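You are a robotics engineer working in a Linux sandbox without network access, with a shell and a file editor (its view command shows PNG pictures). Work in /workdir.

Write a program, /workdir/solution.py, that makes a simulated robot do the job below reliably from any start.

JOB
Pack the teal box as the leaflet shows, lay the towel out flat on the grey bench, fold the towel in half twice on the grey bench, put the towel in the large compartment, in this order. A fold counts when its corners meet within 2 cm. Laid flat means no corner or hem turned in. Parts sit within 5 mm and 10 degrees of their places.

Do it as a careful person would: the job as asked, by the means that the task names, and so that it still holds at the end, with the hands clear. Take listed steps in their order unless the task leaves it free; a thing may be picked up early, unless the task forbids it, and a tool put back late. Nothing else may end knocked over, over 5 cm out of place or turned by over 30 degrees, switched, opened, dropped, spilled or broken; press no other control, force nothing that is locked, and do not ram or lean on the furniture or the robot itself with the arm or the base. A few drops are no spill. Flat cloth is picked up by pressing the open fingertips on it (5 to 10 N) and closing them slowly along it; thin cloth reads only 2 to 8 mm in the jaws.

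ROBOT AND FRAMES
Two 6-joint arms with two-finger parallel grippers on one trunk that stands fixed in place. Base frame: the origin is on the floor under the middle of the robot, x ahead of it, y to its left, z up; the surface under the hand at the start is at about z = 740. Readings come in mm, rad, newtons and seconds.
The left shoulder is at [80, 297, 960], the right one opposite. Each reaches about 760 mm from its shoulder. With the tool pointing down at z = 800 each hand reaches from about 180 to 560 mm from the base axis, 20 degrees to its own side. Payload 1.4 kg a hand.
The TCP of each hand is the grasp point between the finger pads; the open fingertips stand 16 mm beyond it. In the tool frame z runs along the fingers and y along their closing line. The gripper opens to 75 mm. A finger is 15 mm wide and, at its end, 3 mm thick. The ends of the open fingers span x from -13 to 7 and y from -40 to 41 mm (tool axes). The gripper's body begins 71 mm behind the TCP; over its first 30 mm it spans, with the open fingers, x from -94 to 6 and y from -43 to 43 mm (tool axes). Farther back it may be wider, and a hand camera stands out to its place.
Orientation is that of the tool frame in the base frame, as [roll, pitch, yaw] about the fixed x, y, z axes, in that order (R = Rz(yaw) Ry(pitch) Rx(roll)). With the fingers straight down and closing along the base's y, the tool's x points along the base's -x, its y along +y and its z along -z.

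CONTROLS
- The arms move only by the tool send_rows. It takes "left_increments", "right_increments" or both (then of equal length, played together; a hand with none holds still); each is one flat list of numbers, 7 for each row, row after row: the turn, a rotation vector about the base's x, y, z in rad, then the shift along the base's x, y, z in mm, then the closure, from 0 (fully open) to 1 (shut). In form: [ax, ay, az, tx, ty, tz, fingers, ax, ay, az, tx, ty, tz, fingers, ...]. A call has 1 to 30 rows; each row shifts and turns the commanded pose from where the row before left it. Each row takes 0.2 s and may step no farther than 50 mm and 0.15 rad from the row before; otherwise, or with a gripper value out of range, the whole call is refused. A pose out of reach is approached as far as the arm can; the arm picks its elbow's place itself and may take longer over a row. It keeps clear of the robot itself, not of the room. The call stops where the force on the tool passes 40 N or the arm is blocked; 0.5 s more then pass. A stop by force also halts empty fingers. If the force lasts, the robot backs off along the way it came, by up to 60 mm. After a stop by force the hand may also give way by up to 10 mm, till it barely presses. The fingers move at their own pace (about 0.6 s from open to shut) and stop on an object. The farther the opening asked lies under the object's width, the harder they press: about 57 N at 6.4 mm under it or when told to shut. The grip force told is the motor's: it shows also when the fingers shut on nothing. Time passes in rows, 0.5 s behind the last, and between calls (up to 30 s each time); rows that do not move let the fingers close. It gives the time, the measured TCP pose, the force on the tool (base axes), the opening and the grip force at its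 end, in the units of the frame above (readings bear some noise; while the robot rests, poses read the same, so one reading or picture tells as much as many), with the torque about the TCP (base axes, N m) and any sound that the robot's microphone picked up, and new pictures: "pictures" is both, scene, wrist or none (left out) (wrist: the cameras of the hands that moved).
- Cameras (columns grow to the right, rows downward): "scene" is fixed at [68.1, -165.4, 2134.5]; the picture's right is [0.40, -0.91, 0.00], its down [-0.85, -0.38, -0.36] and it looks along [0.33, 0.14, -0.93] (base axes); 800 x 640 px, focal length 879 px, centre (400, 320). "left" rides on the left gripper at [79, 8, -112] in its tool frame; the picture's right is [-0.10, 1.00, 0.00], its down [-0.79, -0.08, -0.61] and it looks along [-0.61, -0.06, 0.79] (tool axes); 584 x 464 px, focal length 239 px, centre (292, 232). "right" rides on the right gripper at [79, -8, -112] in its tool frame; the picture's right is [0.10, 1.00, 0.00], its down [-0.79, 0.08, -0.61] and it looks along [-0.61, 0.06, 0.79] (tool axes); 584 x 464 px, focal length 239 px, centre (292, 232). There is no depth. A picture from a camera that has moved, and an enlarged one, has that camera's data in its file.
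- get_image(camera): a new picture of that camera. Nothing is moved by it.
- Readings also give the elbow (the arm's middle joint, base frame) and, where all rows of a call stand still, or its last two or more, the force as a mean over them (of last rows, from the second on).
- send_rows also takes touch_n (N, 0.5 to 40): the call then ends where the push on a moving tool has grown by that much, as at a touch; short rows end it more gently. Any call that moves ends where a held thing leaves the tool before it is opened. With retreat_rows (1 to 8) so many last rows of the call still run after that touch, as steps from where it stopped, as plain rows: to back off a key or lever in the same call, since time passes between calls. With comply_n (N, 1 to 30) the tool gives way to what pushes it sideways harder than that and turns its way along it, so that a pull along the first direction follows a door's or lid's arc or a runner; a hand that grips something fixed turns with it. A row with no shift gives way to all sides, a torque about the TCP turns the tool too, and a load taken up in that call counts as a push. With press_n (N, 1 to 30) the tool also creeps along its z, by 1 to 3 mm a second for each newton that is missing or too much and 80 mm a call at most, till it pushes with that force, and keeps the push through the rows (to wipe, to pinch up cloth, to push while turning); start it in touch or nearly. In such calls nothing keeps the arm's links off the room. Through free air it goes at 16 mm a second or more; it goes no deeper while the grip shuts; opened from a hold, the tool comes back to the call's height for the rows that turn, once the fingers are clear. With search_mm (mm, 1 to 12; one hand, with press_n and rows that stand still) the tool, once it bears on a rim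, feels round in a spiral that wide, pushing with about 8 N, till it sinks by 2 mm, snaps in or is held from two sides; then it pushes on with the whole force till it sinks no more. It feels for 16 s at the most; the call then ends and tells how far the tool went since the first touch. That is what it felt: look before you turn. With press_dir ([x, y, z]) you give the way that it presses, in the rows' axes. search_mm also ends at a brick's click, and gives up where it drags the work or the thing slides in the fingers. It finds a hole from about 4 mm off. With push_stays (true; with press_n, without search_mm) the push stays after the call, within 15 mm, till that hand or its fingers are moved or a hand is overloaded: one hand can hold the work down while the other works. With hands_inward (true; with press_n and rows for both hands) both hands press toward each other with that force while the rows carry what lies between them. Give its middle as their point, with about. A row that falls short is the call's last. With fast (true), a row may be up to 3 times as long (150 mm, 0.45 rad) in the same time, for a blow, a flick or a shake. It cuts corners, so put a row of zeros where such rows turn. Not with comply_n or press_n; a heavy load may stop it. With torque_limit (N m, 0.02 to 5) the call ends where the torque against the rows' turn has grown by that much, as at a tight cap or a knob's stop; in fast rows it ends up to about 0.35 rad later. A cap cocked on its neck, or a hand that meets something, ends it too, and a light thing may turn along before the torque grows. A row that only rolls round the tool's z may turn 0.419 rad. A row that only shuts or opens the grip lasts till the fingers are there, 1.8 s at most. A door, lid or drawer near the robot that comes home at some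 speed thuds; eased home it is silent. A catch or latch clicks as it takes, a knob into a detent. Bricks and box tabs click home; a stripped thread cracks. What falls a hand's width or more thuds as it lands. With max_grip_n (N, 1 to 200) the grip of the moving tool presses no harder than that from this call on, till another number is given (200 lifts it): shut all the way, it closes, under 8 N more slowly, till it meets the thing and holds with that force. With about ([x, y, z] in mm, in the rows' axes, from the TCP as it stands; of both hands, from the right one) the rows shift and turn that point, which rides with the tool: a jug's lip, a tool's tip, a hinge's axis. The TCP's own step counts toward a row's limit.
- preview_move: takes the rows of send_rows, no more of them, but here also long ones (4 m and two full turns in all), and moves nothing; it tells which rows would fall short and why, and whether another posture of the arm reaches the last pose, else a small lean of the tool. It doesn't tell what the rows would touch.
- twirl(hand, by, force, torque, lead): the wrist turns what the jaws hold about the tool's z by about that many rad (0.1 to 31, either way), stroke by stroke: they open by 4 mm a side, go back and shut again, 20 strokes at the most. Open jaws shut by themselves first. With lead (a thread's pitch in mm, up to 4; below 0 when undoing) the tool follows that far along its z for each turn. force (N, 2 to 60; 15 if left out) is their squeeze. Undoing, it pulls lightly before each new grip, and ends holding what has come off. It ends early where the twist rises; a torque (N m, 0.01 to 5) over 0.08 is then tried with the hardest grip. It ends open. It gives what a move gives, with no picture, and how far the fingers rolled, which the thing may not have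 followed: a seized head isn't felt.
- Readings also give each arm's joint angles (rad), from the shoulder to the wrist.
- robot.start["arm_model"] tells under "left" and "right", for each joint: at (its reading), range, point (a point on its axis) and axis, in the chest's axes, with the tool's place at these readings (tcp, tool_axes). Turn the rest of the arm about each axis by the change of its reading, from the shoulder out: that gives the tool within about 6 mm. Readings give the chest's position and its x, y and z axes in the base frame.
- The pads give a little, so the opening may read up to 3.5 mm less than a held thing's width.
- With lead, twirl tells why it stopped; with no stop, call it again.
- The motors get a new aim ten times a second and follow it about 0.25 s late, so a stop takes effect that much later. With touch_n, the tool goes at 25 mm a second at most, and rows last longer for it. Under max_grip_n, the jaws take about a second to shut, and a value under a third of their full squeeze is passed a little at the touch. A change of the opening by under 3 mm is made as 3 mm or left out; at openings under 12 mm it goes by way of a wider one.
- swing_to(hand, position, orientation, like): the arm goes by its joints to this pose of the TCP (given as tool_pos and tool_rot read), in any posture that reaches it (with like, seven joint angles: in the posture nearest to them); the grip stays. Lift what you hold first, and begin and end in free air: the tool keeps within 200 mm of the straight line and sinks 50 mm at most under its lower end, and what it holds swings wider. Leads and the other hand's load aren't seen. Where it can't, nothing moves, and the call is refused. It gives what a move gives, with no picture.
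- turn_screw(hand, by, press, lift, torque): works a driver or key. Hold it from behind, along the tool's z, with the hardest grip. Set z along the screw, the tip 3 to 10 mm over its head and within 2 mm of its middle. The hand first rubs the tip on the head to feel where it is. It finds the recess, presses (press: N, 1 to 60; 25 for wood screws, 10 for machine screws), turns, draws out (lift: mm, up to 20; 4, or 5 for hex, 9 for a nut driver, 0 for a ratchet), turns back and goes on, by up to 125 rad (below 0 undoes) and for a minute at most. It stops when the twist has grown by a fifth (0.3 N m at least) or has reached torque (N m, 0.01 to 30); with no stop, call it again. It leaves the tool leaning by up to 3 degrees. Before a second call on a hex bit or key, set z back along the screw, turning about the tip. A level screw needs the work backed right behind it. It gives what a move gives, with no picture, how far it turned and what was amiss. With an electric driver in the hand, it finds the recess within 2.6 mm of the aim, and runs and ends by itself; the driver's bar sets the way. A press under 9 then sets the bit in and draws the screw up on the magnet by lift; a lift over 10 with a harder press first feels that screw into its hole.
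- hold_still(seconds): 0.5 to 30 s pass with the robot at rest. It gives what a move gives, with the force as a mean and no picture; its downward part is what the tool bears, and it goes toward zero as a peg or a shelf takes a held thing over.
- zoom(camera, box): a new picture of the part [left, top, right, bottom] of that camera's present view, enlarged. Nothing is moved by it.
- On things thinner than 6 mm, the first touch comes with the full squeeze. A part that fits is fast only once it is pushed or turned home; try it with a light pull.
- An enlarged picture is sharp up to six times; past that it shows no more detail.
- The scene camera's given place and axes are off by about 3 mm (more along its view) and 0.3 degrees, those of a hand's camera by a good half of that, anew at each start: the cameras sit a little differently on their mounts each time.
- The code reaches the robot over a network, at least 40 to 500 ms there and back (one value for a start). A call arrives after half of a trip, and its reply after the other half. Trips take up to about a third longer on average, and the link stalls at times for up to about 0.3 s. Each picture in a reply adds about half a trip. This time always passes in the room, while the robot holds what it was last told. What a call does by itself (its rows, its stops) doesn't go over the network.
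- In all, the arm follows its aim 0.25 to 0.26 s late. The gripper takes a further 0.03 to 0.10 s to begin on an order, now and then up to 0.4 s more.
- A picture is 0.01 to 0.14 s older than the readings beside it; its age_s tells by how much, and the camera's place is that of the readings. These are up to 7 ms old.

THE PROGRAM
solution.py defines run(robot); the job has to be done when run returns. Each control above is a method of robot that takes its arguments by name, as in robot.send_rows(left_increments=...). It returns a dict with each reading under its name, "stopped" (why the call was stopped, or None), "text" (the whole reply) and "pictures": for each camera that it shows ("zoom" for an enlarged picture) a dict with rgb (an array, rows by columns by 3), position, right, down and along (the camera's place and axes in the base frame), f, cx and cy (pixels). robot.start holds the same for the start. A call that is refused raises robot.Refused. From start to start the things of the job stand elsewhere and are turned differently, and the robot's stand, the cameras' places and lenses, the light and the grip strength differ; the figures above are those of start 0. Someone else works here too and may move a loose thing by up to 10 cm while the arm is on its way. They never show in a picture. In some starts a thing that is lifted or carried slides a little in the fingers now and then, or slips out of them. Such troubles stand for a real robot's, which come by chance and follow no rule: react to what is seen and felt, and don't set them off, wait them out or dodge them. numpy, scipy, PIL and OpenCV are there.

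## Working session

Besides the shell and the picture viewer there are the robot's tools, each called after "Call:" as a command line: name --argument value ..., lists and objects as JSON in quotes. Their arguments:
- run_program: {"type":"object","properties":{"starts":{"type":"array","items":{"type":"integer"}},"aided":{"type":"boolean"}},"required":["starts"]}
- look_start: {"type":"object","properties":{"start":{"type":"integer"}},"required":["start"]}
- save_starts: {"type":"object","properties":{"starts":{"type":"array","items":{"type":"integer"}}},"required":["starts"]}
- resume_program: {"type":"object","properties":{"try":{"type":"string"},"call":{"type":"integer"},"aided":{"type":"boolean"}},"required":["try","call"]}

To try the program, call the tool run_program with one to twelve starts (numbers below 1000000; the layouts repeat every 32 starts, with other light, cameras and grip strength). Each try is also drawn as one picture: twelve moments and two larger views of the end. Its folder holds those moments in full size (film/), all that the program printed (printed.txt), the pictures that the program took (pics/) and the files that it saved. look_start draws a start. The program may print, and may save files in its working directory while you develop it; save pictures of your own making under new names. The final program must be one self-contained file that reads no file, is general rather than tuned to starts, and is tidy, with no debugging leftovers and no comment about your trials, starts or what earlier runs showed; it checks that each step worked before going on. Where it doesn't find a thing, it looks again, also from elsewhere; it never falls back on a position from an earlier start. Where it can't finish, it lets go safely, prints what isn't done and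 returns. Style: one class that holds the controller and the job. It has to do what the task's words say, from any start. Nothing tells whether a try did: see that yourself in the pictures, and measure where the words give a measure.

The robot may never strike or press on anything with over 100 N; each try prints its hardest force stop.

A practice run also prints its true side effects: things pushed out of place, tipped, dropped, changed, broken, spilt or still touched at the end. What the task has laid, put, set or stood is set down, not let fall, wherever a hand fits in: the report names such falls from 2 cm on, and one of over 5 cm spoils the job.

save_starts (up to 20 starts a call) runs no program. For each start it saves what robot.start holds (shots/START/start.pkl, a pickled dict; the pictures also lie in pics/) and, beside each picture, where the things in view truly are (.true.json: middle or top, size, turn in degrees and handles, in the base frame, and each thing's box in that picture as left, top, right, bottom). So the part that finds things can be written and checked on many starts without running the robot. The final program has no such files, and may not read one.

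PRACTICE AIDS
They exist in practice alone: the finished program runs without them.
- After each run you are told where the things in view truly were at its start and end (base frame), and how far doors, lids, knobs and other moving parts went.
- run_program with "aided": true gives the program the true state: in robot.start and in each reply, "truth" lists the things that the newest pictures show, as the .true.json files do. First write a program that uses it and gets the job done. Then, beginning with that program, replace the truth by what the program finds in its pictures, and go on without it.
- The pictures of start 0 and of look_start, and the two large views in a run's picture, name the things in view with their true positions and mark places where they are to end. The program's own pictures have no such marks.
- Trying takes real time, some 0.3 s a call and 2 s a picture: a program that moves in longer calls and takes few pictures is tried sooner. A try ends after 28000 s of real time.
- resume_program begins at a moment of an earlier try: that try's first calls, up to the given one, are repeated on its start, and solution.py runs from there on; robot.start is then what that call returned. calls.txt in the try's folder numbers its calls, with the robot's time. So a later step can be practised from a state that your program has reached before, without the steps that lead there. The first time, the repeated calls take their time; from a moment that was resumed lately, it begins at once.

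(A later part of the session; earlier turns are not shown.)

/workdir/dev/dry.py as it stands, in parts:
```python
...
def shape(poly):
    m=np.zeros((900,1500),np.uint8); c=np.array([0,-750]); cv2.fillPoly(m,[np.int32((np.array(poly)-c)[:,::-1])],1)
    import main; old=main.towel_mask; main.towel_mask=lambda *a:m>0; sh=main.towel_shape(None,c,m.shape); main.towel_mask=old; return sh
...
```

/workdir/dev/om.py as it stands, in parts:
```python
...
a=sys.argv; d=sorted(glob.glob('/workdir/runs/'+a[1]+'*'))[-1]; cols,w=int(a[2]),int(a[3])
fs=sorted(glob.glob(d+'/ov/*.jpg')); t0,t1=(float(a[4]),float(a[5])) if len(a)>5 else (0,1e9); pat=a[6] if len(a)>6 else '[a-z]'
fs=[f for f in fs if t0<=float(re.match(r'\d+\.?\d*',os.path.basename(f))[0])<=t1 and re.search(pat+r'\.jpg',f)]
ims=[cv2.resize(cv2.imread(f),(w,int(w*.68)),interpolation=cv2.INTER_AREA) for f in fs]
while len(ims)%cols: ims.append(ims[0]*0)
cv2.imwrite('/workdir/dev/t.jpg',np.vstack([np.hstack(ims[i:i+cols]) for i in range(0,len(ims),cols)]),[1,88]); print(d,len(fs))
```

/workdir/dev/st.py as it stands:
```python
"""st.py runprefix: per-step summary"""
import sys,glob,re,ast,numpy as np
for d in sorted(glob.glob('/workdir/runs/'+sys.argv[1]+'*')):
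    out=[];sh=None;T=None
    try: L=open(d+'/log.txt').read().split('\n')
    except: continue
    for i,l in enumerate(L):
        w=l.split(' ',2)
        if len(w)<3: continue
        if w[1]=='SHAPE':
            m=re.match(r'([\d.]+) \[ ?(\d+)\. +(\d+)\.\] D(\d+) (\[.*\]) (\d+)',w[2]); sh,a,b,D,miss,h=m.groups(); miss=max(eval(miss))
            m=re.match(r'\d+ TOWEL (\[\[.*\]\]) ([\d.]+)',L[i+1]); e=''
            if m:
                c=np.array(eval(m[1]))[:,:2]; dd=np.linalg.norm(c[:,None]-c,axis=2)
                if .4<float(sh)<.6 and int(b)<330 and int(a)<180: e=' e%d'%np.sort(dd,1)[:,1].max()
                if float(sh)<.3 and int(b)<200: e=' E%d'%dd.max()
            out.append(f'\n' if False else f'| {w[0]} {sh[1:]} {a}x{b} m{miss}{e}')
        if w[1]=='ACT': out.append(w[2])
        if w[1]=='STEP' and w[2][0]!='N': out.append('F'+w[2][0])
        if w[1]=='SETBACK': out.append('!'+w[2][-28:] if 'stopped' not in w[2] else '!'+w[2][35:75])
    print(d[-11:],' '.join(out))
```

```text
truly, at the end (base frame, mm): foam inlay middle [490.0, 331.0, 754.0], turned -90.0 degrees; orange lotion bottle middle [512.0, 401.0, 776.0], turned -27.0 degrees; blue lotion bottle middle [511.0, 355.0, 776.0], turned 153.0 degrees; green lotion bottle middle [512.0, 307.0, 776.0], turned -153.0 degrees; red lotion bottle middle [510.0, 261.0, 776.0], turned -156.0 degrees; purple wrapped soap middle [468.0, 393.0, 766.0], turned -90.0 degrees; pink wrapped soap middle [468.0, 330.0, 766.0], turned 90.0 degrees; cream wrapped soap middle [468.0, 267.0, 766.0], turned 90.0 degrees; towel middle [336.0, 330.0, 757.0], its own corners [[263.0, 263.0, 752.0], [262.0, 253.0, 768.0], [262.0, 275.0, 772.0], [265.0, 264.0, 747.0]], 27% lying open; grey bench top [545.0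, -280.0, 740.0], turned -90.0 degrees; large compartment top [342.0, 330.0, 744.0], turned -90.0 degrees; white mailer right inner wall middle [260.0, 571.0, 741.0], turned to 0.0 degrees (shut 90.0, open 0.0); white mailer right wall top middle [260.0, 605.0, 741.0], turned to 0.0 degrees (shut 90.0, open 0.0); white mailer right outer wall middle [260.0, 640.0, 741.0], turned to -0.0 degrees (shut 90.0, open 0.0); white mailer right back ear middle [347.0, 650.0, 741.0], turned to 0.0 degrees (shut 90.0, open 0.0); pink sample box middle [395.0, 555.0, 748.0], turned 0.0 degrees
truly, parts that move: white mailer right outer wall turns from 90 (shut) to 0 (open) degrees: -0 at the start, -0 to -0 on the way, -0 at the end; white mailer right back ear turns from 90 (shut) to 0 (open) degrees: 0 at the start, 0 to 0 on the way, 0 at the end; white mailer back wall turns from 90 (shut) to 0 (open) degrees: -0 at the start, -0 to -0 on the way, -0 at the end; white mailer right lid wing turns from 90 (shut) to 0 (open) degrees: 0 at the start, 0 to 0 on the way, 0 at the end; white mailer right wall top turns from 90 (shut) to 0 (open) degrees: 0 at the start, 0 to 0 on the way, 0 at the end; white mailer right inner wall turns from 90 (shut) to 0 (open) degrees: 0 at the start, 0 to 0 on the way, 0 at the end; white mailer right front ear turns from 90 (shut) to 0 (open) degrees: -0 at the start, -0 to -0 on the way, -0 at the end; white mailer front wall turns from 90 (shut) to 0 (open) degrees: 0 at the start, 0 to 0 on the way, 0 at the end
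the arm does not reach that far
Done: the box is packed and the folded towel lies in it.

start 8: the program ran to its end; ended at 1562 s after 650 calls; force stops 0; side effects: none; picture: runs/045_start8/film.png
truly, at the start (base frame, mm): foam inlay middle [610.0, -97.0, 750.0], turned 81.0 degrees; orange lotion bottle middle [313.0, 56.0, 772.0], turned 119.0 degrees; blue lotion bottle middle [508.0, 26.0, 772.0], turned -91.0 degrees; green lotion bottle middle [451.0, 30.0, 772.0], turned -93.0 degrees; red lotion bottle middle [391.0, 20.0, 772.0], turned -101.0 degrees; purple wrapped soap middle [427.0, 146.0, 762.0], turned -4.0 degrees; pink wrapped soap middle [484.0, 125.0, 762.0], turned -110.0 degrees; cream wrapped soap middle [407.0, 89.0, 762.0], turned -168.0 degrees; towel middle [428.0, -143.0, 762.0], its own corners [[413.0, -67.0, 766.0], [473.0, -133.0, 743.0], [455.0, -66.0, 743.0], [333.0, -256.0, 744.0]], 27% lying open; grey bench top [595.0, -330.0, 740.0], turned -90.0 degrees; large compartment top [392.0, 280.0, 744.0], turned -90.0 degrees; teal box middle [440.0, 280.0, 758.0], turned -90.0 degrees; yellow t-shirt middle [497.0, -540.0, 762.0], its own corners (two of the hem, then the upper outer ends) [[446.0, -563.0, 743.0], [501.0, -534.0, 742.0], [529.0, -602.0, 741.0], [453.0, -425.0, 741.0]], the middle of its top edge [542.0, -505.0, 742.0], 22% lying open; white mailer right inner wall middle [310.0, 521.0, 741.0], turned to 0.0 degrees (shut 90.0, open 0.0); pink sample box middle [445.0, 505.0, 748.0], turned 0.0 degrees
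truly, at the end (base frame, mm): foam inlay middle [540.0, 279.0, 754.0], turned -90.0 degrees; orange lotion bottle middle [561.0, 350.0, 776.0], turned -167.0 degrees; blue lotion bottle middle [561.0, 303.0, 776.0], turned -61.0 degrees; green lotion bottle middle [563.0, 254.0, 776.0], turned -63.0 degrees; red lotion bottle middle [561.0, 207.0, 776.0], turned -83.0 degrees; purple wrapped soap middle [517.0, 342.0, 766.0], turned 90.0 degrees; pink wrapped soap middle [518.0, 280.0, 766.0], turned -90.0 degrees; cream wrapped soap middle [518.0, 216.0, 766.0], turned -90.0 degrees; towel middle [408.0, -50.0, 743.0], its own corners [[549.0, -198.0, 743.0], [257.0, -196.0, 748.0], [262.0, 90.0, 745.0], [557.0, 100.0, 743.0]], 100% lying open; grey bench top [595.0, -330.0, 740.0], turned -90.0 degrees; large compartment top [392.0, 279.0, 744.0], turned -90.0 degrees; white mailer right inner wall middle [310.0, 521.0, 741.0], turned to 0.0 degrees (shut 90.0, open 0.0); pink sample box middle [445.0, 505.0, 748.0], turned 0.0 degrees; yellow t-shirt middle [497.0, -540.0, 762.0], its own corners (two of the hem, then the upper outer ends) [[446.0, -563.0, 743.0], [501.0, -534.0, 742.0], [529.0, -602.0, 741.0], [453.0, -425.0, 741.0]], the middle of its top edge [542.0, -505.0, 742.0], 22% lying open
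truly, parts that move: white mailer right inner wall turns from 90 (shut) to 0 (open) degrees: 0 at the start, 0 to 0 on the way, 0 at the end; white mailer right lid wing turns from 90 (shut) to 0 (open) degrees: 0 at the start, 0 to 0 on the way, 0 at the end; white mailer right back ear turns from 90 (shut) to 0 (open) degrees: 0 at the start, 0 to 0 on the way, 0 at the end; white mailer right wall top turns from 90 (shut) to 0 (open) degrees: 0 at the start, 0 to 0 on the way, 0 at the end; white mailer right outer wall turns from 90 (shut) to 0 (open) degrees: -0 at the start, -0 to -0 on the way, -0 at the end; white mailer right front ear turns from 90 (shut) to 0 (open) degrees: -0 at the start, -0 to -0 on the way, -0 at the end; white mailer front wall turns from 90 (shut) to 0 (open) degrees: 0 at the start, 0 to 0 on the way, 0 at the end; white mailer lid turns from 90 (shut) to 0 (open) degrees: -0 at the start, -0 to -0 on the way, -0 at the end
the fingers caught two layers
the fingers caught two layers
the fingers caught two layers
the fingers did not catch the towel
Not done: folding and stowing the towel, the last check of the box (the towel does not lie folded in the box).

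start 11: the program ran to its end; ended at 1432 s after 585 calls; force stops 0; side effects: none; picture: runs/045_start11/film.png
truly, at the start (base frame, mm): foam inlay middle [535.0, 145.0, 750.0], turned -90.0 degrees; orange lotion bottle middle [277.0, 134.0, 772.0], turned -39.0 degrees; blue lotion bottle middle [443.0, 150.0, 772.0], turned -95.0 degrees; green lotion bottle middle [616.0, 37.0, 772.0], turned 137.0 degrees; red lotion bottle middle [391.0, 164.0, 772.0], turned 161.0 degrees; purple wrapped soap middle [387.0, 222.0, 762.0], turned 15.0 degrees; pink wrapped soap middle [449.0, 218.0, 762.0], turned 84.0 degrees; cream wrapped soap middle [296.0, 208.0, 762.0], turned -97.0 degrees; towel middle [411.0, -87.0, 761.0], its own corners [[395.0, -12.0, 758.0], [454.0, -75.0, 743.0], [456.0, -8.0, 743.0], [305.0, -190.0, 743.0]], 26% lying open; grey bench top [545.0, -230.0, 740.0], turned -90.0 degrees; large compartment top [342.0, 380.0, 744.0], turned -90.0 degrees; teal box middle [390.0, 380.0, 758.0], turned -90.0 degrees; pink sample box middle [395.0, 605.0, 748.0], turned 0.0 degrees
truly, at the end (base frame, mm): foam inlay middle [489.0, 379.0, 754.0], turned -90.0 degrees; orange lotion bottle middle [510.0, 448.0, 776.0], turned 65.0 degrees; blue lotion bottle middle [511.0, 403.0, 776.0], turned -78.0 degrees; green lotion bottle middle [510.0, 356.0, 776.0], turned 154.0 degrees; red lotion bottle middle [510.0, 308.0, 776.0], turned 178.0 degrees; purple wrapped soap middle [467.0, 443.0, 766.0], turned 90.0 degrees; pink wrapped soap middle [467.0, 379.0, 766.0], turned 90.0 degrees; cream wrapped soap middle [466.0, 316.0, 766.0], turned -90.0 degrees; towel middle [339.0, 378.0, 756.0], its own corners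 [[268.0, 308.0, 753.0], [274.0, 305.0, 772.0], [271.0, 318.0, 766.0], [265.0, 309.0, 747.0]], 26% lying open; grey bench top [545.0, -230.0, 740.0], turned -90.0 degrees; large compartment top [341.0, 379.0, 744.0], turned -90.0 degrees; white mailer right inner wall middle [260.0, 621.0, 741.0], turned to 0.0 degrees (shut 90.0, open 0.0); white mailer right wall top middle [260.0, 655.0, 741.0], turned to 0.0 degrees (shut 90.0, open 0.0); white mailer right outer wall middle [260.0, 690.0, 741.0], turned to -0.0 degrees (shut 90.0, open 0.0); white mailer right back ear middle [346.0, 700.0, 741.0], turned to 0.0 degrees (shut 90.0, open 0.0); pink sample box middle [395.0, 605.0, 748.0], turned 0.0 degrees
truly, parts that move: white mailer right back ear turns from 90 (shut) to 0 (open) degrees: 0 at the start, 0 to 0 on the way, 0 at the end; white mailer right lid wing turns from 90 (shut) to 0 (open) degrees: 0 at the start, 0 to 0 on the way, 0 at the end; white mailer right inner wall turns from 90 (shut) to 0 (open) degrees: 0 at the start, 0 to 0 on the way, 0 at the end; white mailer right wall top turns from 90 (shut) to 0 (open) degrees: 0 at the start, 0 to 0 on the way, 0 at the end; white mailer right outer wall turns from 90 (shut) to 0 (open) degrees: -0 at the start, -0 to -0 on the way, -0 at the end; white mailer right front ear turns from 90 (shut) to 0 (open) degrees: -0 at the start, -0 to -0 on the way, -0 at the end; white mailer front wall turns from 90 (shut) to 0 (open) degrees: 0 at the start, 0 to 0 on the way, 0 at the end
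the inlay is not where it was
the fingers caught two layers
Done: the box is packed and the folded towel lies in it.
```

```bash
cd /workdir; python dev/st.py 045; tail -n2 runs/045*/printed.txt
```

```text
/045_start1 ! 8 (left hand): the held thing left the  | 578 .21 136x218 m57 draw | 624 .25 142x255 m51 draw !gers did not catch the towel | 667 .25 149x246 m98 draw | 716 .36 154x345 m85 draw | 774 .46 183x345 m99 draw | 824 .58 177x395 m69 diag | 884 .42 194x401 m137 tri !he fingers caught two layers | 935 .42 190x379 m122 tri | 1006 .87 292x309 m37 open-1p | 1063 .90 293x297 m13 open1 | 1116 .95 295x300 m10 F0 | 1179 .48 148x305 m8 e17 F1 | 1232 .23 147x149 m5 E14 F2 | 1289 .22 141x148 m8 E24
045_start10 !y does not go into its place !the box is not where it was !the box is not where it was !no hand reaches the green !no hand reaches the green !no hand reaches the green !no hand reaches the green !no hand reaches the green ! 4 (left hand): the force on the tool pa !m does not go into its place !did not get hold of the pink !did not get hold of the pink !did not get hold of the pink !did not get hold of the pink !did not get hold of the pink !no hand reaches the green !no hand reaches the green !no hand reaches the green !no hand reaches the green !no hand reaches the green
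045_start11 !he inlay is not where it was | 541 .22 140x228 m86 draw | 581 .32 137x331 m81 draw | 623 .40 166x318 m61 draw | 671 .41 159x356 m88 draw | 713 .43 169x376 m101 diag | 766 .44 201x404 m137 tri | 834 .46 281x293 m198 tri | 896 .48 204x396 m135 tri !he fingers caught two layers | 937 .48 204x394 m134 tri | 994 .48 209x396 m139 draw | 1038 .38 180x335 m131 draw | 1076 .40 170x292 m87 draw | 1122 .51 185x368 m82 diag | 1173 .45 206x405 m145 tri | 1234 .93 297x299 m18 open-1 | 1289 .98 299x303 m7 F0 | 1342 .48 148x299 m5 e9 F1 | 1383 .24 146x154 m8 E11 F2 | 1430 .23 150x153 m6 E13
045_start21 !e purple is not where it was | 458 .23 144x223 m76 draw | 503 .42 185x302 m61 draw | 553 .53 184x345 m71 draw | 600 .59 189x389 m82 diag | 652 .46 209x389 m133 tri | 717 .97 298x301 m7 F0 | 777 .48 147x306 m8 e9 F1 | 819 .23 147x153 m11 E13 F2 | 866 .23 149x151 m9 E14
/045_start3 ! 8 (left hand): the held thing left the  ! 8 (left hand): the held thing left the  | 533 .19 135x213 m63 draw | 568 .33 157x268 m55 draw | 610 .28 134x274 m43 draw | 645 .39 159x305 m89 draw | 690 .35 153x290 m83 draw | 727 .39 175x332 m97 draw | 765 .54 179x399 m86 diag | 814 .46 186x408 m125 tri !he fingers caught two layers | 859 .46 178x395 m114 tri !es not reach the towel there | 864 .46 178x395 m114 tri !he fingers caught two layers | 899 .46 180x386 m111 tri !he fingers caught two layers | 934 .46 186x382 m112 draw !nd does not get to the towel | 956 .46 186x382 m112 draw | 992 .45 184x363 m88 draw | 1028 .29 157x288 m68 draw | 1066 .44 169x380 m101 diag | 1106 .46 202x405 m138 tri | 1171 .46 282x289 m190 tri | 1226 .46 281x288 m193 tri | 1282 .46 278x290 m193 tri !he fingers caught two layers | 1317 .46 275x290 m189 draw | 1351 .45 192x367 m124 draw | 1388 .32 120x374 m70 diag | 1430 .44 199x390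 m133 tri !he fingers caught two layers | 1464 .43 192x383 m129 tri !he fingers caught two layers | 1501 .44 199x378 m129 tri
045_start30 | 475 .26 172x212 m42 draw | 520 .35 153x322 m72 draw | 575 .49 176x341 m92 draw | 622 .59 191x396 m65 diag | 673 .42 187x394 m120 tri | 741 .91 293x297 m27 open-1 | 798 .96 297x301 m15 open1 | 860 .96 298x300 m10 F0 | 922 .48 147x313 m8 e9 F1 | 971 .22 144x150 m8 E16 F2 | 1028 .23 148x153 m8 E15
/045_start4 | 458 .21 140x219 m64 draw | 499 .28 132x265 m52 draw | 543 .40 152x312 m73 draw | 580 .41 171x361 m88 draw | 619 .36 137x320 m63 draw | 659 .41 174x349 m80 draw | 695 .36 134x384 m71 diag | 738 .50 200x420 m140 tri | 798 .96 300x301 m10 F0 | 852 .49 151x300 m6 e11 F1 | 893 .25 151x161 m19 E20 F2 | 940 .25 156x160 m13 E30 | 983 .20 131x170 m29 E51 draw | 1020 .24 166x173 m39 E157 draw | 1062 .33 132x323 m84 draw | 1096 .35 133x304 m45 draw | 1142 .31 129x322 m63 draw | 1188 .38 135x355 m68 draw | 1225 .54 181x403 m80 diag | 1274 .44 200x407 m142 tri | 1337 .46 203x397 m138 tri | 1389 .47 203x395 m136 tri | 1452 .47 202x394 m132 tri !he fingers caught two layers | 1487 .47 201x396 m132 draw | 1524 .39 149x347 m101 draw | 1568 .45 180x389 m134 diag
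/045_start5 | 515 .20 139x222 m87 draw | 553 .29 167x247 m93 draw | 593 .24 138x223 m48 draw | 642 .39 186x332 m125 draw | 680 .35 138x339 m63 draw | 724 .54 174x398 m74 diag | 766 .45 207x402 m140 tri | 831 .47 286x289 m194 tri !he fingers caught two layers | 865 .47 204x392 m139 tri !he fingers caught two layers | 899 .47 202x392 m137 tri !he fingers caught two layers | 938 .47 274x288 m185 draw | 976 .39 160x361 m105 draw | 1017 .37 150x355 m99 diag | 1064 .47 204x411 m142 tri | 1132 .77 284x294 m68 open1 | 1192 .96 298x300 m10 F0 | 1243 .48 148x299 m5 e14 F1 | 1278 .24 144x156 m5 E13 F2 | 1323 .23 147x150 m6 E13
/045_start6 !he cream is not where it was | 439 .21 135x228 m77 draw | 475 .34 161x327 m114 draw | 516 .40 147x374 m77 diag | 559 .49 287x297 m200 tri | 619 .97 299x300 m9 F0 !he towel is not where it was | 666 .46 148x306 m12 e43 F1 | 704 .24 150x164 m25 E52 draw | 747 .24 151x172 m43 E84 draw | 783 .20 139x166 m31 E35 draw | 818 .17 142x153 m38 E31 draw | 858 .18 133x141 m31 E108 draw | 895 .26 146x212 m48 draw | 941 .29 124x293 m49 draw !nd does not get to the towel | 961 .30 129x293 m52 draw | 1002 .34 155x268 m66 draw | 1039 .56 185x391 m77 diag | 1080 .46 210x404 m139 tri | 1139 .46 204x401 m138 tri | 1186 .45 200x404 m144 tri | 1243 .45 202x402 m141 tri !he fingers caught two layers | 1280 .45 199x395 m139 draw | 1322 .33 140x381 m90 diag | 1369 .45 212x399 m139 tri | 1428 .45 204x400 m142 tri | 1478 .48 207x399 m141 tri | 1535 .47 207x402 m141 tri
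/045_start7 | 504 .22 140x224 m51 draw | 546 .33 150x287 m64 draw | 582 .35 162x269 m61 draw | 621 .31 145x281 m75 draw | 665 .40 161x276 m65 draw | 705 .33 164x303 m86 draw | 747 .36 160x306 m84 draw | 789 .44 159x301 m44 e83 draw ! arm does not reach that far | 819 .44 159x301 m44 e83 draw | 859 .33 138x283 m40 draw | 897 .29 154x256 m60 draw | 936 .31 183x205 m57 draw | 979 .29 135x287 m53 draw | 1018 .22 146x241 m91 draw | 1060 .37 178x337 m149 diag | 1104 .28 110x408 m63 diag | 1152 .30 105x412 m63 draw | 1190 .36 152x391 m108 diag | 1236 .48 200x423 m144 tri | 1301 .97 300x300 m8 F0 | 1354 .48 148x299 m6 e12 F1 | 1390 .24 143x157 m15 E14 F2 | 1434 .23 144x155 m8 E22
/045_start8 | 511 .24 155x231 m96 draw | 554 .38 206x253 m69 draw | 591 .39 165x335 m83 draw | 629 .29 127x274 m43 draw | 670 .26 123x260 m54 draw | 710 .46 152x382 m70 diag | 751 .44 200x409 m140 tri | 802 .47 204x396 m137 tri !he fingers caught two layers | 848 .48 206x390 m137 tri !he fingers caught two layers | 881 .48 207x385 m137 tri !he fingers caught two layers | 908 .48 210x387 m137 draw | 950 .34 154x356 m87 draw | 994 .35 174x326 m86 draw | 1036 .32 153x271 m46 draw | 1074 .44 177x334 m85 draw | 1112 .36 159x303 m75 draw | 1148 .45 191x327 m125 draw | 1186 .47 197x320 m124 draw | 1225 .37 159x360 m103 draw | 1262 .35 135x363 m85 draw | 1306 .42 186x342 m129 draw !gers did not catch the towel | 1334 .42 186x343 m129 draw | 1377 .39 187x300 m113 draw | 1420 .39 164x321 m64 draw | 1461 .44 166x369 m107 diag | 1504 .46 202x411 m139 tri
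/045_start9 | 499 .23 145x222 m66 draw | 550 .24 117x259 m36 draw | 602 .31 145x278 m64 draw | 660 .38 163x397 m120 diag | 721 .42 177x413 m131 tri | 793 .94 296x299 m13 open-1 | 864 .97 300x302 m7 F0 | 935 .48 148x310 m7 e8 F1 | 984 .22 144x148 m4 E17 F2 | 1039 .23 145x154 m7 E15
==> runs/045_start1/printed.txt <==
the fingers caught two layers
Done: the box is packed and the folded towel lies in it.

==> runs/045_start10/printed.txt <==
no hand reaches the green
Not done: packing the box, folding and stowing the towel, the last check of the box (the green is not in its place).

==> runs/045_start11/printed.txt <==
the fingers caught two layers
Done: the box is packed and the folded towel lies in it.

==> runs/045_start21/printed.txt <==
the purple is not where it was
Done: the box is packed and the folded towel lies in it.

==> runs/045_start3/printed.txt <==
the fingers caught two layers
Not done: folding and stowing the towel, the last check of the box (the towel does not lie folded in the box).

==> runs/045_start30/printed.txt <==
Done: the box is packed and the folded towel lies in it.

==> runs/045_start4/printed.txt <==
the fingers caught two layers
Not done: folding and stowing the towel, the last check of the box (the towel does not lie folded in the box).

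==> runs/045_start5/printed.txt <==
the fingers caught two layers
Done: the box is packed and the folded towel lies in it.

==> runs/045_start6/printed.txt <==
the fingers caught two layers
Not done: folding and stowing the towel, the last check of the box (the towel does not lie folded in the box).

==> runs/045_start7/printed.txt <==
the arm does not reach that far
Done: the box is packed and the folded towel lies in it.

==> runs/045_start8/printed.txt <==
the fingers did not catch the towel
Not done: folding and stowing the towel, the last check of the box (the towel does not lie folded in the box).

==> runs/045_start9/printed.txt <==
Done: the box is packed and the folded towel lies in it.
```

```bash
cd /workdir; cat dev/fe.py; python dev/fe.py 045; grep -h -E "OUTER|material" runs/045*/log.txt | tr '\n' ';'; ls runs/045_start1/ov | tail -22 | tr '\n' ' '
```

```text
"""fe.py runglob...: signed fold errors"""
import glob,re,sys,numpy as np
np.set_printoptions(linewidth=200)
for d in sorted(sum((glob.glob('/workdir/runs/'+a+'*') for a in sys.argv[1:]),[])):
    L=open(d+'/log.txt').read().split('\n'); idx=[i for i,l in enumerate(L) if ' SHAPE ' in l]; order=None
    C=lambda k: np.array(eval(re.search(r'\[\[.*\]\]',L[k+1])[0]))
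    for a,b in zip(idx,idx[1:]):
        st=[l.split()[2] for l in L[a:b] if ' STEP ' in l]
        if not st or st[0]=='None' or 'TOWEL' not in L[a+1]: continue
        sb=[l[-30:] for l in L[a:b] if 'SETBACK' in l]; c0,c=C(a),C(b); f=lambda v:'(%d,%d)'%tuple(v[:2])
        w=[re.findall(r'\[(.*?)\]',l) for l in L[a:b] if ' carried ' in l]; w=[x.split()[-1] for x in w[0]] if w else ''
        mat=[l.split(' ',2)[2] for l in L[a:b] if ' material ' in l]
        if st[0]=='0':
            near=np.argsort(c0[:,0]); far=near[2:]; near=near[:2]; nl,nr=near[np.argsort(-c0[near,1])]; fl,fr=far[np.argsort(-c0[far,1])]; order=(fl,nl,nr,fr)
            print(d[-11:],L[a].split()[0],'F1 top-bottom L',f(c[nl]-c[fl]),'R',f(c[nr]-c[fr]),w,sb,L[b].split(' ',2)[2][:32])
        else:
            o=order or np.argsort(c[:,2]); dd=np.linalg.norm(c[:,None,:2]-c[:,:2],axis=2)
            print(' '*11,L[a].split()[0],'F2' if st[0]=='1' else 'ST',*[f(c[k]-c[o[0]]) for k in o[1:]],'E%d'%dd.max(),w,mat,sb,L[b].split(' ',2)[2][:32])
/045_start1 1116 F1 top-bottom L (0,-17) R (1,1) ['4.', '3.6'] [] 0.48 [148. 305.] D339 [8, 4, 4, 
            1179 F2 (5,-13) (3,-14) (2,-12) E14 ['7.9'] ['73.46 35.49'] [] 0.23 [147. 149.] D213 [2, 2, 5, 
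            1232 ST (4,-13) (2,-15) (0,-24) E24 ['10.1'] ['79.45 43.35'] [] 0.22 [141. 148.] D208 [6, 4, 8, 
045_start11 1289 F1 top-bottom L (-2,-9) R (2,6) ['3.3', '3.5'] [] 0.48 [148. 299.] D331 [5, 5, 3, 
            1342 F2 (0,-11) (-2,-9) (-4,-9) E11 ['6.6'] ['71.82 35.02'] [] 0.24 [146. 154.] D207 [8, 8, 4, 
            1383 ST (3,-13) (-3,-10) (-6,-9) E13 ['7.7'] ['73.12 39.12'] [] 0.23 [150. 153.] D207 [5, 6, 6, 
045_start21 717 F1 top-bottom L (-3,-9) R (-1,2) ['3.6', '4.'] [] 0.48 [147. 306.] D336 [8, 5, 5, 
            777 F2 (1,-13) (0,-2) (0,0) E13 ['7.3'] ['70.73 34.61'] [] 0.23 [147. 153.] D212 [11, 11, 6
            819 ST (1,-11) (-6,-1) (-6,2) E14 ['8.6'] ['74.31 41.43'] [] 0.23 [149. 151.] D213 [9, 5, 9, 
045_start30 860 F1 top-bottom L (-7,-6) R (-3,3) ['3.5', '3.4'] [] 0.48 [147. 313.] D339 [8, 8, 8, 
            922 F2 (1,-16) (-5,-3) (-2,-4) E16 ['6.2'] ['73.33 34.22'] [] 0.22 [144. 150.] D222 [5, 3, 8, 
            971 ST (-2,-15) (-3,-9) (0,-8) E15 ['7.7'] ['70.61 38.57'] [] 0.23 [148. 153.] D219 [8, 3, 3, 
/045_start4 798 F1 top-bottom L (-10,-5) R (-7,4) ['3.8', '2.4'] [] 0.49 [151. 300.] D329 [5, 6, 6, 
            852 F2 (1,-20) (2,-1) (9,-5) E20 ['7.3'] ['70.17 34.62'] [] 0.25 [151. 161.] D211 [6, 19, 19
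            893 ST (0,-26) (6,-9) (18,-25) E30 ['8.4'] ['82.84 47.61'] [] 0.25 [156. 160.] D211 [13, 10, 1
/045_start5 1192 F1 top-bottom L (-6,-13) R (-1,0) ['6.', '2.3'] [] 0.48 [148. 299.] D331 [5, 3, 4, 
            1243 F2 (1,-13) (0,-6) (1,-6) E13 ['7.3'] ['70.81 34.64'] [] 0.24 [144. 156.] D208 [3, 3, 5, 
            1278 ST (4,-13) (-1,-8) (-2,-4) E13 ['8.3'] ['69.39 40.98'] [] 0.23 [147. 150.] D205 [6, 6, 6, 
/045_start6 619 F1 top-bottom L (42,11) R (1,30) ['4.2', '2.7'] [' the towel is not where it was'] 0.46 [148. 306.] D331 [8, 12, 12
            666 F2 (28,-28) (12,22) (9,-6) E52 ['5.9'] ['73.04 34.61'] [] 0.24 [150. 164.] D201 [11, 25, 2
/045_start7 1301 F1 top-bottom L (-5,-11) R (-2,3) ['3.5', '3.5'] [] 0.48 [148. 299.] D330 [6, 6, 3, 
            1354 F2 (-3,-14) (-1,-1) (1,-2) E14 ['7.4'] ['71.73 35.52'] [] 0.24 [143. 157.] D208 [5, 15, 15
            1390 ST (0,-22) (1,-12) (3,-11) E22 ['7.4'] ['72.48 37.97'] [] 0.23 [144. 155.] D205 [8, 6, 6, 
/045_start9 864 F1 top-bottom L (-4,-8) R (3,-1) ['3.8', '2.4'] [] 0.48 [148. 310.] D340 [6, 6, 7, 
            935 F2 (6,-16) (10,-8) (9,-4) E17 ['6.3'] ['70.98 33.75'] [] 0.22 [144. 148.] D212 [4, 3, 3, 
            984 ST (8,-13) (13,-7) (8,-5) E15 ['8.8'] ['72.89 38.33'] [] 0.23 [145. 154.] D211 [6, 1, 7, 
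1204 material 73.46 35.49;1216 OUTER -1.89 0.95;1256 material 79.45 43.35;1366 material 71.82 35.02;1378 OUTER 0.02 3.03;1405 material 73.12 39.12;795 material 70.73 34.61;806 OUTER -0.0 13.98;837 material 74.31 41.43;946 material 73.33 34.22;956 OUTER 0.04 12.01;994 material 70.61 38.57;877 material 70.17 34.62;888 OUTER -1.75 17.25;916 material 82.84 47.61;1262 material 70.81 34.64;1273 OUTER -0.82 9.89;1297 material 69.39 40.98;689 material 73.04 34.61;700 OUTER 9.69 23.21;1375 material 71.73 35.52;1386 OUTER -2.12 14.97;1412 material 72.48 37.97;956 material 70.98 33.75;968 OUTER -7.62 10.51;1003 material 72.89 38.33;1063.3t.jpg 1069.6lh.jpg 1069.6rh.jpg 1111.1rz.jpg 1116.5t.jpg 1122.5lh.jpg 1122.5rh.jpg 1154.6lh.jpg 1154.6rh.jpg 1173.2rz.jpg 1178.6t.jpg 1185.7rh.jpg 1209.6rh.jpg 1216.0rh.jpg 1226.0rz.jpg 1231.5t.jpg 1238.4lh.jpg 1265.4lz.jpg 1265.4t.jpg 1271.1lz.jpg 1283.8rz.jpg 1289.3t.jpg 
```

```bash
cd /workdir; cat > dev/ms.py <<'E'
"""ms.py cols width run:t0:t1[:suffix] ... -> t.jpg"""
import sys,glob,cv2,numpy as np,os,re
cols,w=int(sys.argv[1]),int(sys.argv[2]); ims=[]
for spec in sys.argv[3:]:
    a=spec.split(':'); d=sorted(glob.glob('/workdir/runs/'+a[0]))[-1]; pat=a[3] if len(a)>3 else '[a-z]'
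    for f in sorted(glob.glob(d+'/ov/*.jpg')):
        if float(a[1])<=float(re.match(r'\d+\.?\d*',os.path.basename(f))[0])<=float(a[2]) and re.search(pat+r'\.jpg',f):
            im=cv2.resize(cv2.imread(f),(w,int(w*.7)),interpolation=cv2.INTER_AREA); cv2.putText(im,d.split('start')[1]+' '+os.path.basename(f)[:-4],(3,im.shape[0]-6),0,.5,(255,255,255),1); ims.append(im)
while len(ims)%cols: ims.append(ims[0]*0)
cv2.imwrite('/workdir/dev/t.jpg',np.vstack([np.hstack(ims[i:i+cols]) for i in range(0,len(ims),cols)]),[1,88]); print(len(ims))
E
python dev/ms.py 5 390 045_start1:1178:1300 
```

```text
15
```

View /workdir/dev/t.jpg

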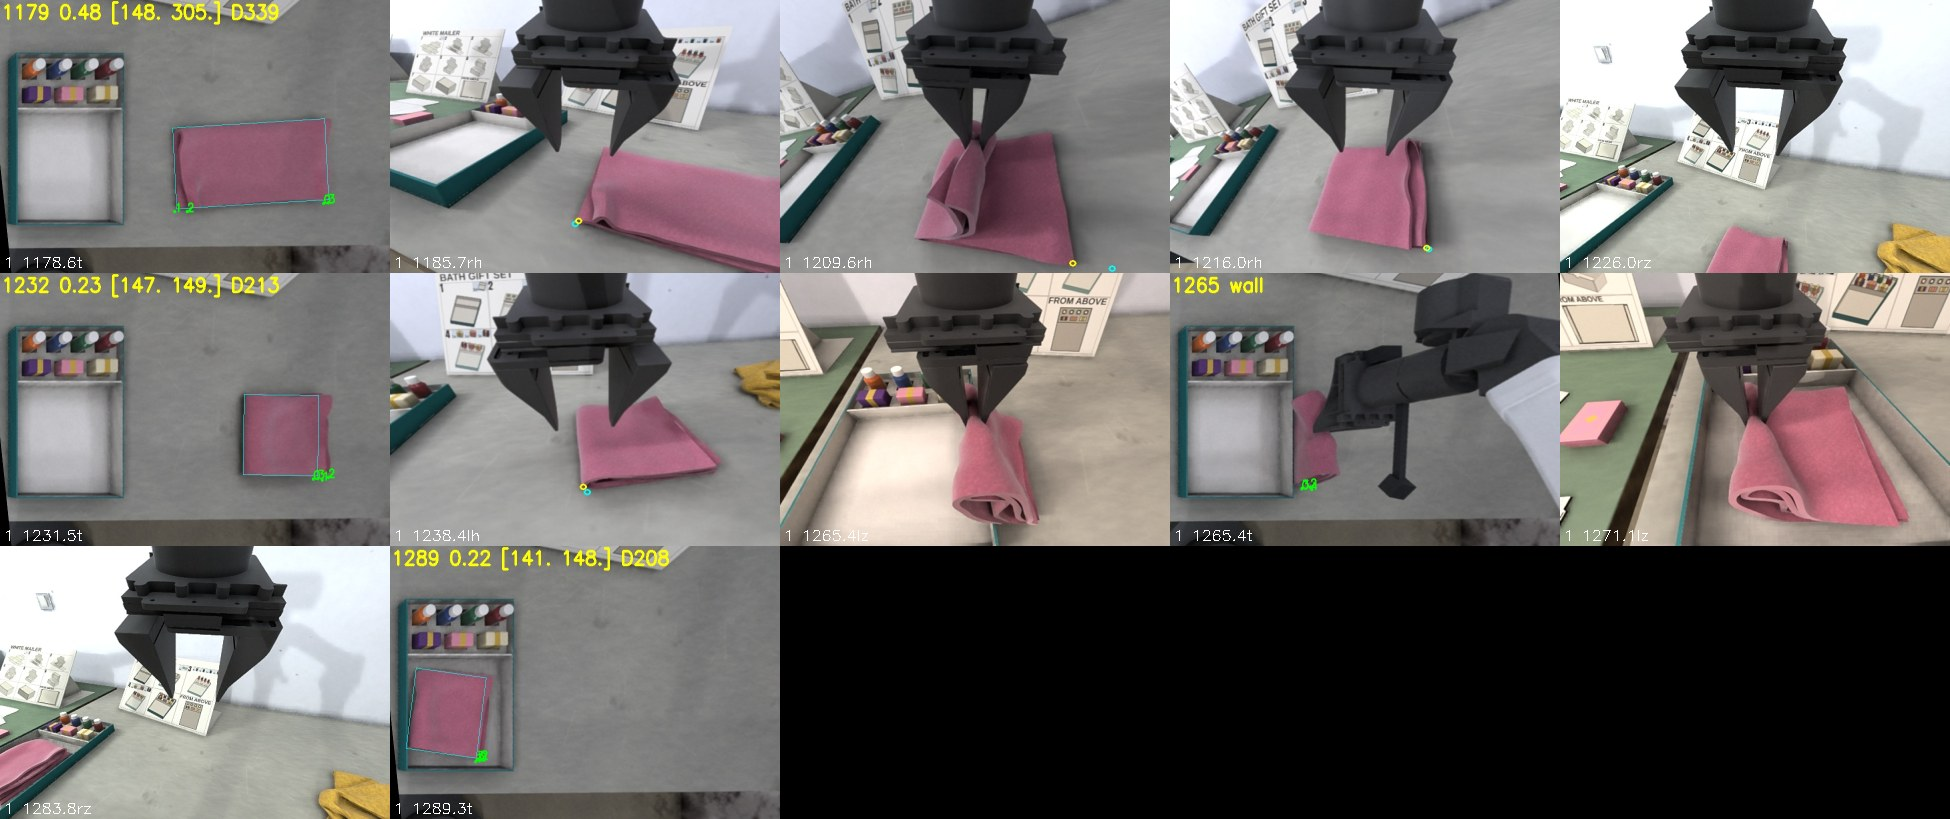

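```bash
cd /workdir; for s in 4:893:941 1:1232:1290 7:1390:1435 21:819:867; do IFS=: read a b c <<< $s; echo == $a; awk -v b=$b -v c=$c '$1>=b && $1<=c' runs/045_start$a/log.txt | grep -E "corner|approach|press|material|carried|TOWEL|STOWED|^ \[" | cut -c1-150; done; python dev/ms.py 5 390 045_start4:852:941 045_start7:1354:1440
```

```text
== 4
893 TOWEL [[337, -164, 766], [338, -184, 754], [339, -165, 747], [346, -169, 743]] 0.27 778.0
900 corner left [356.1 -24.7] [ 5.3 -2.6]
903 approach [-2.4  1.1 -3.4]
906 approach [ 2.5 -2.4  3.1]
908 press [434.3 -51.2 771.8  50.    1.8] None
910 press [435.9 -52.9 753.9  50.    1.1] None
912 press [436.7 -54.5 745.2  50.    7.3] None
916 press [441.4 -70.4 747.7   8.9   9.4] None
916 material 82.84 47.61
927 carried [454.2 289.9 843.8  -1.5  -1.5  -5.2   8.4]
927 TOWEL [[350, 247, 777], [345, 248, 749], [350, 262, 756], [357, 253, 745]] 0.15 878.0
932 carried [454.1 431.9 770.8  -1.6  -1.5   0.8   8.4]
940 TOWEL [[346, 352, 767], [346, 326, 755], [352, 343, 750], [364, 327, 748]] 0.27 784.0
940 STOWED? [[-98.   56.9  75.9 -78.9]
== 1
1232 TOWEL [[377, -181, 743], [375, -169, 766], [380, -182, 765], [378, -183, 749]] 0.27 777.0
1238 corner left [388.1 -37.9] [4.  3.9]
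1242 approach [-1.8  3.1 -6.1]
1244 approach [ 3.2 -3.5  4.5]
1247 press [460.4 -51.9 764.   49.7  -0.1] None
1249 press [466.1 -56.2 756.2  49.7   1.3] None
1251 press [467.4 -57.2 746.7  49.7   6. ] None
1255 press [474.9 -68.5 748.7  10.8   8.8] None
1256 material 79.45 43.35
1265 carried [458.3 235.1 841.    0.8  -0.4  -8.   10.1]
1265 TOWEL [[359, 182, 743], [359, 186, 773], [362, 179, 761], [360, 186, 750]] 0.15 874.0
1271 carried [460.4 374.9 772.9   2.7  -2.6   2.9  10.1]
1289 TOWEL [[361, 268, 747], [361, 292, 771], [365, 279, 767], [363, 277, 753]] 0.26 778.0
1289 STOWED? [[-81.6  65.3  83.8 -63.1]
== 7
1390 TOWEL [[341, -183, 748], [339, -196, 763], [342, -182, 773], [343, -184, 743]] 0.27 773.0
1397 corner left [343.4 -42.4] [ 1.2 -1.5]
1400 approach [ 3.3 -1.1  1.1]
1403 approach [-1.4 -0.8 -1.9]
1405 press [414.6 -58.4 755.3  49.6   1.4] None
1407 press [415.4 -57.9 747.5  49.6   6.1] None
1411 press [419.7 -66.8 754.    7.7   8.4] None
1412 material 72.48 37.97
1421 carried [340.8 238.8 845.9  -2.4  -2.1  -3.    7.4]
1421 TOWEL [[264, 177, 748], [262, 160, 758], [265, 177, 768], [267, 178, 743]] 0.16 872.0
1426 carried [340.2 380.1 768.8  -3.6  -2.9  -1.2   7.4]
1434 TOWEL [[263, 263, 752], [262, 253, 768], [262, 275, 772], [265, 264, 747]] 0.27 776.0
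1434 STOWED? [[-76.8  67.2  71.7 -72.2]
== 21
819 TOWEL [[317, -194, 760], [316, -181, 763], [316, -181, 743], [316, -183, 749]] 0.26 782.0
825 corner left [320.5 -41.4] [0.4 7.7]
828 approach [ 0.3  2.2 -1.9]
831 press [392.5 -62.4 753.   49.5   1.9] None
833 press [393.2 -63.7 745.1  49.5   5.7] None
836 press [394.1 -74.  746.5   9.2   7.4] None
837 material 74.31 41.43
845 carried [393.1 181.1 844.1  -2.1  -3.7  -4.9   8.6]
845 TOWEL [[316, 123, 751], [316, 131, 759], [313, 141, 743], [312, 136, 747]] 0.14 877.0
850 carried [394.  325.5 769.8  -1.1  -1.3  -0.1   8.6]
866 TOWEL [[318, 212, 764], [317, 223, 766], [311, 225, 747], [311, 222, 753]] 0.26 784.0
866 STOWED? [[-77.7  73.3  74.5 -76.6]
20
```

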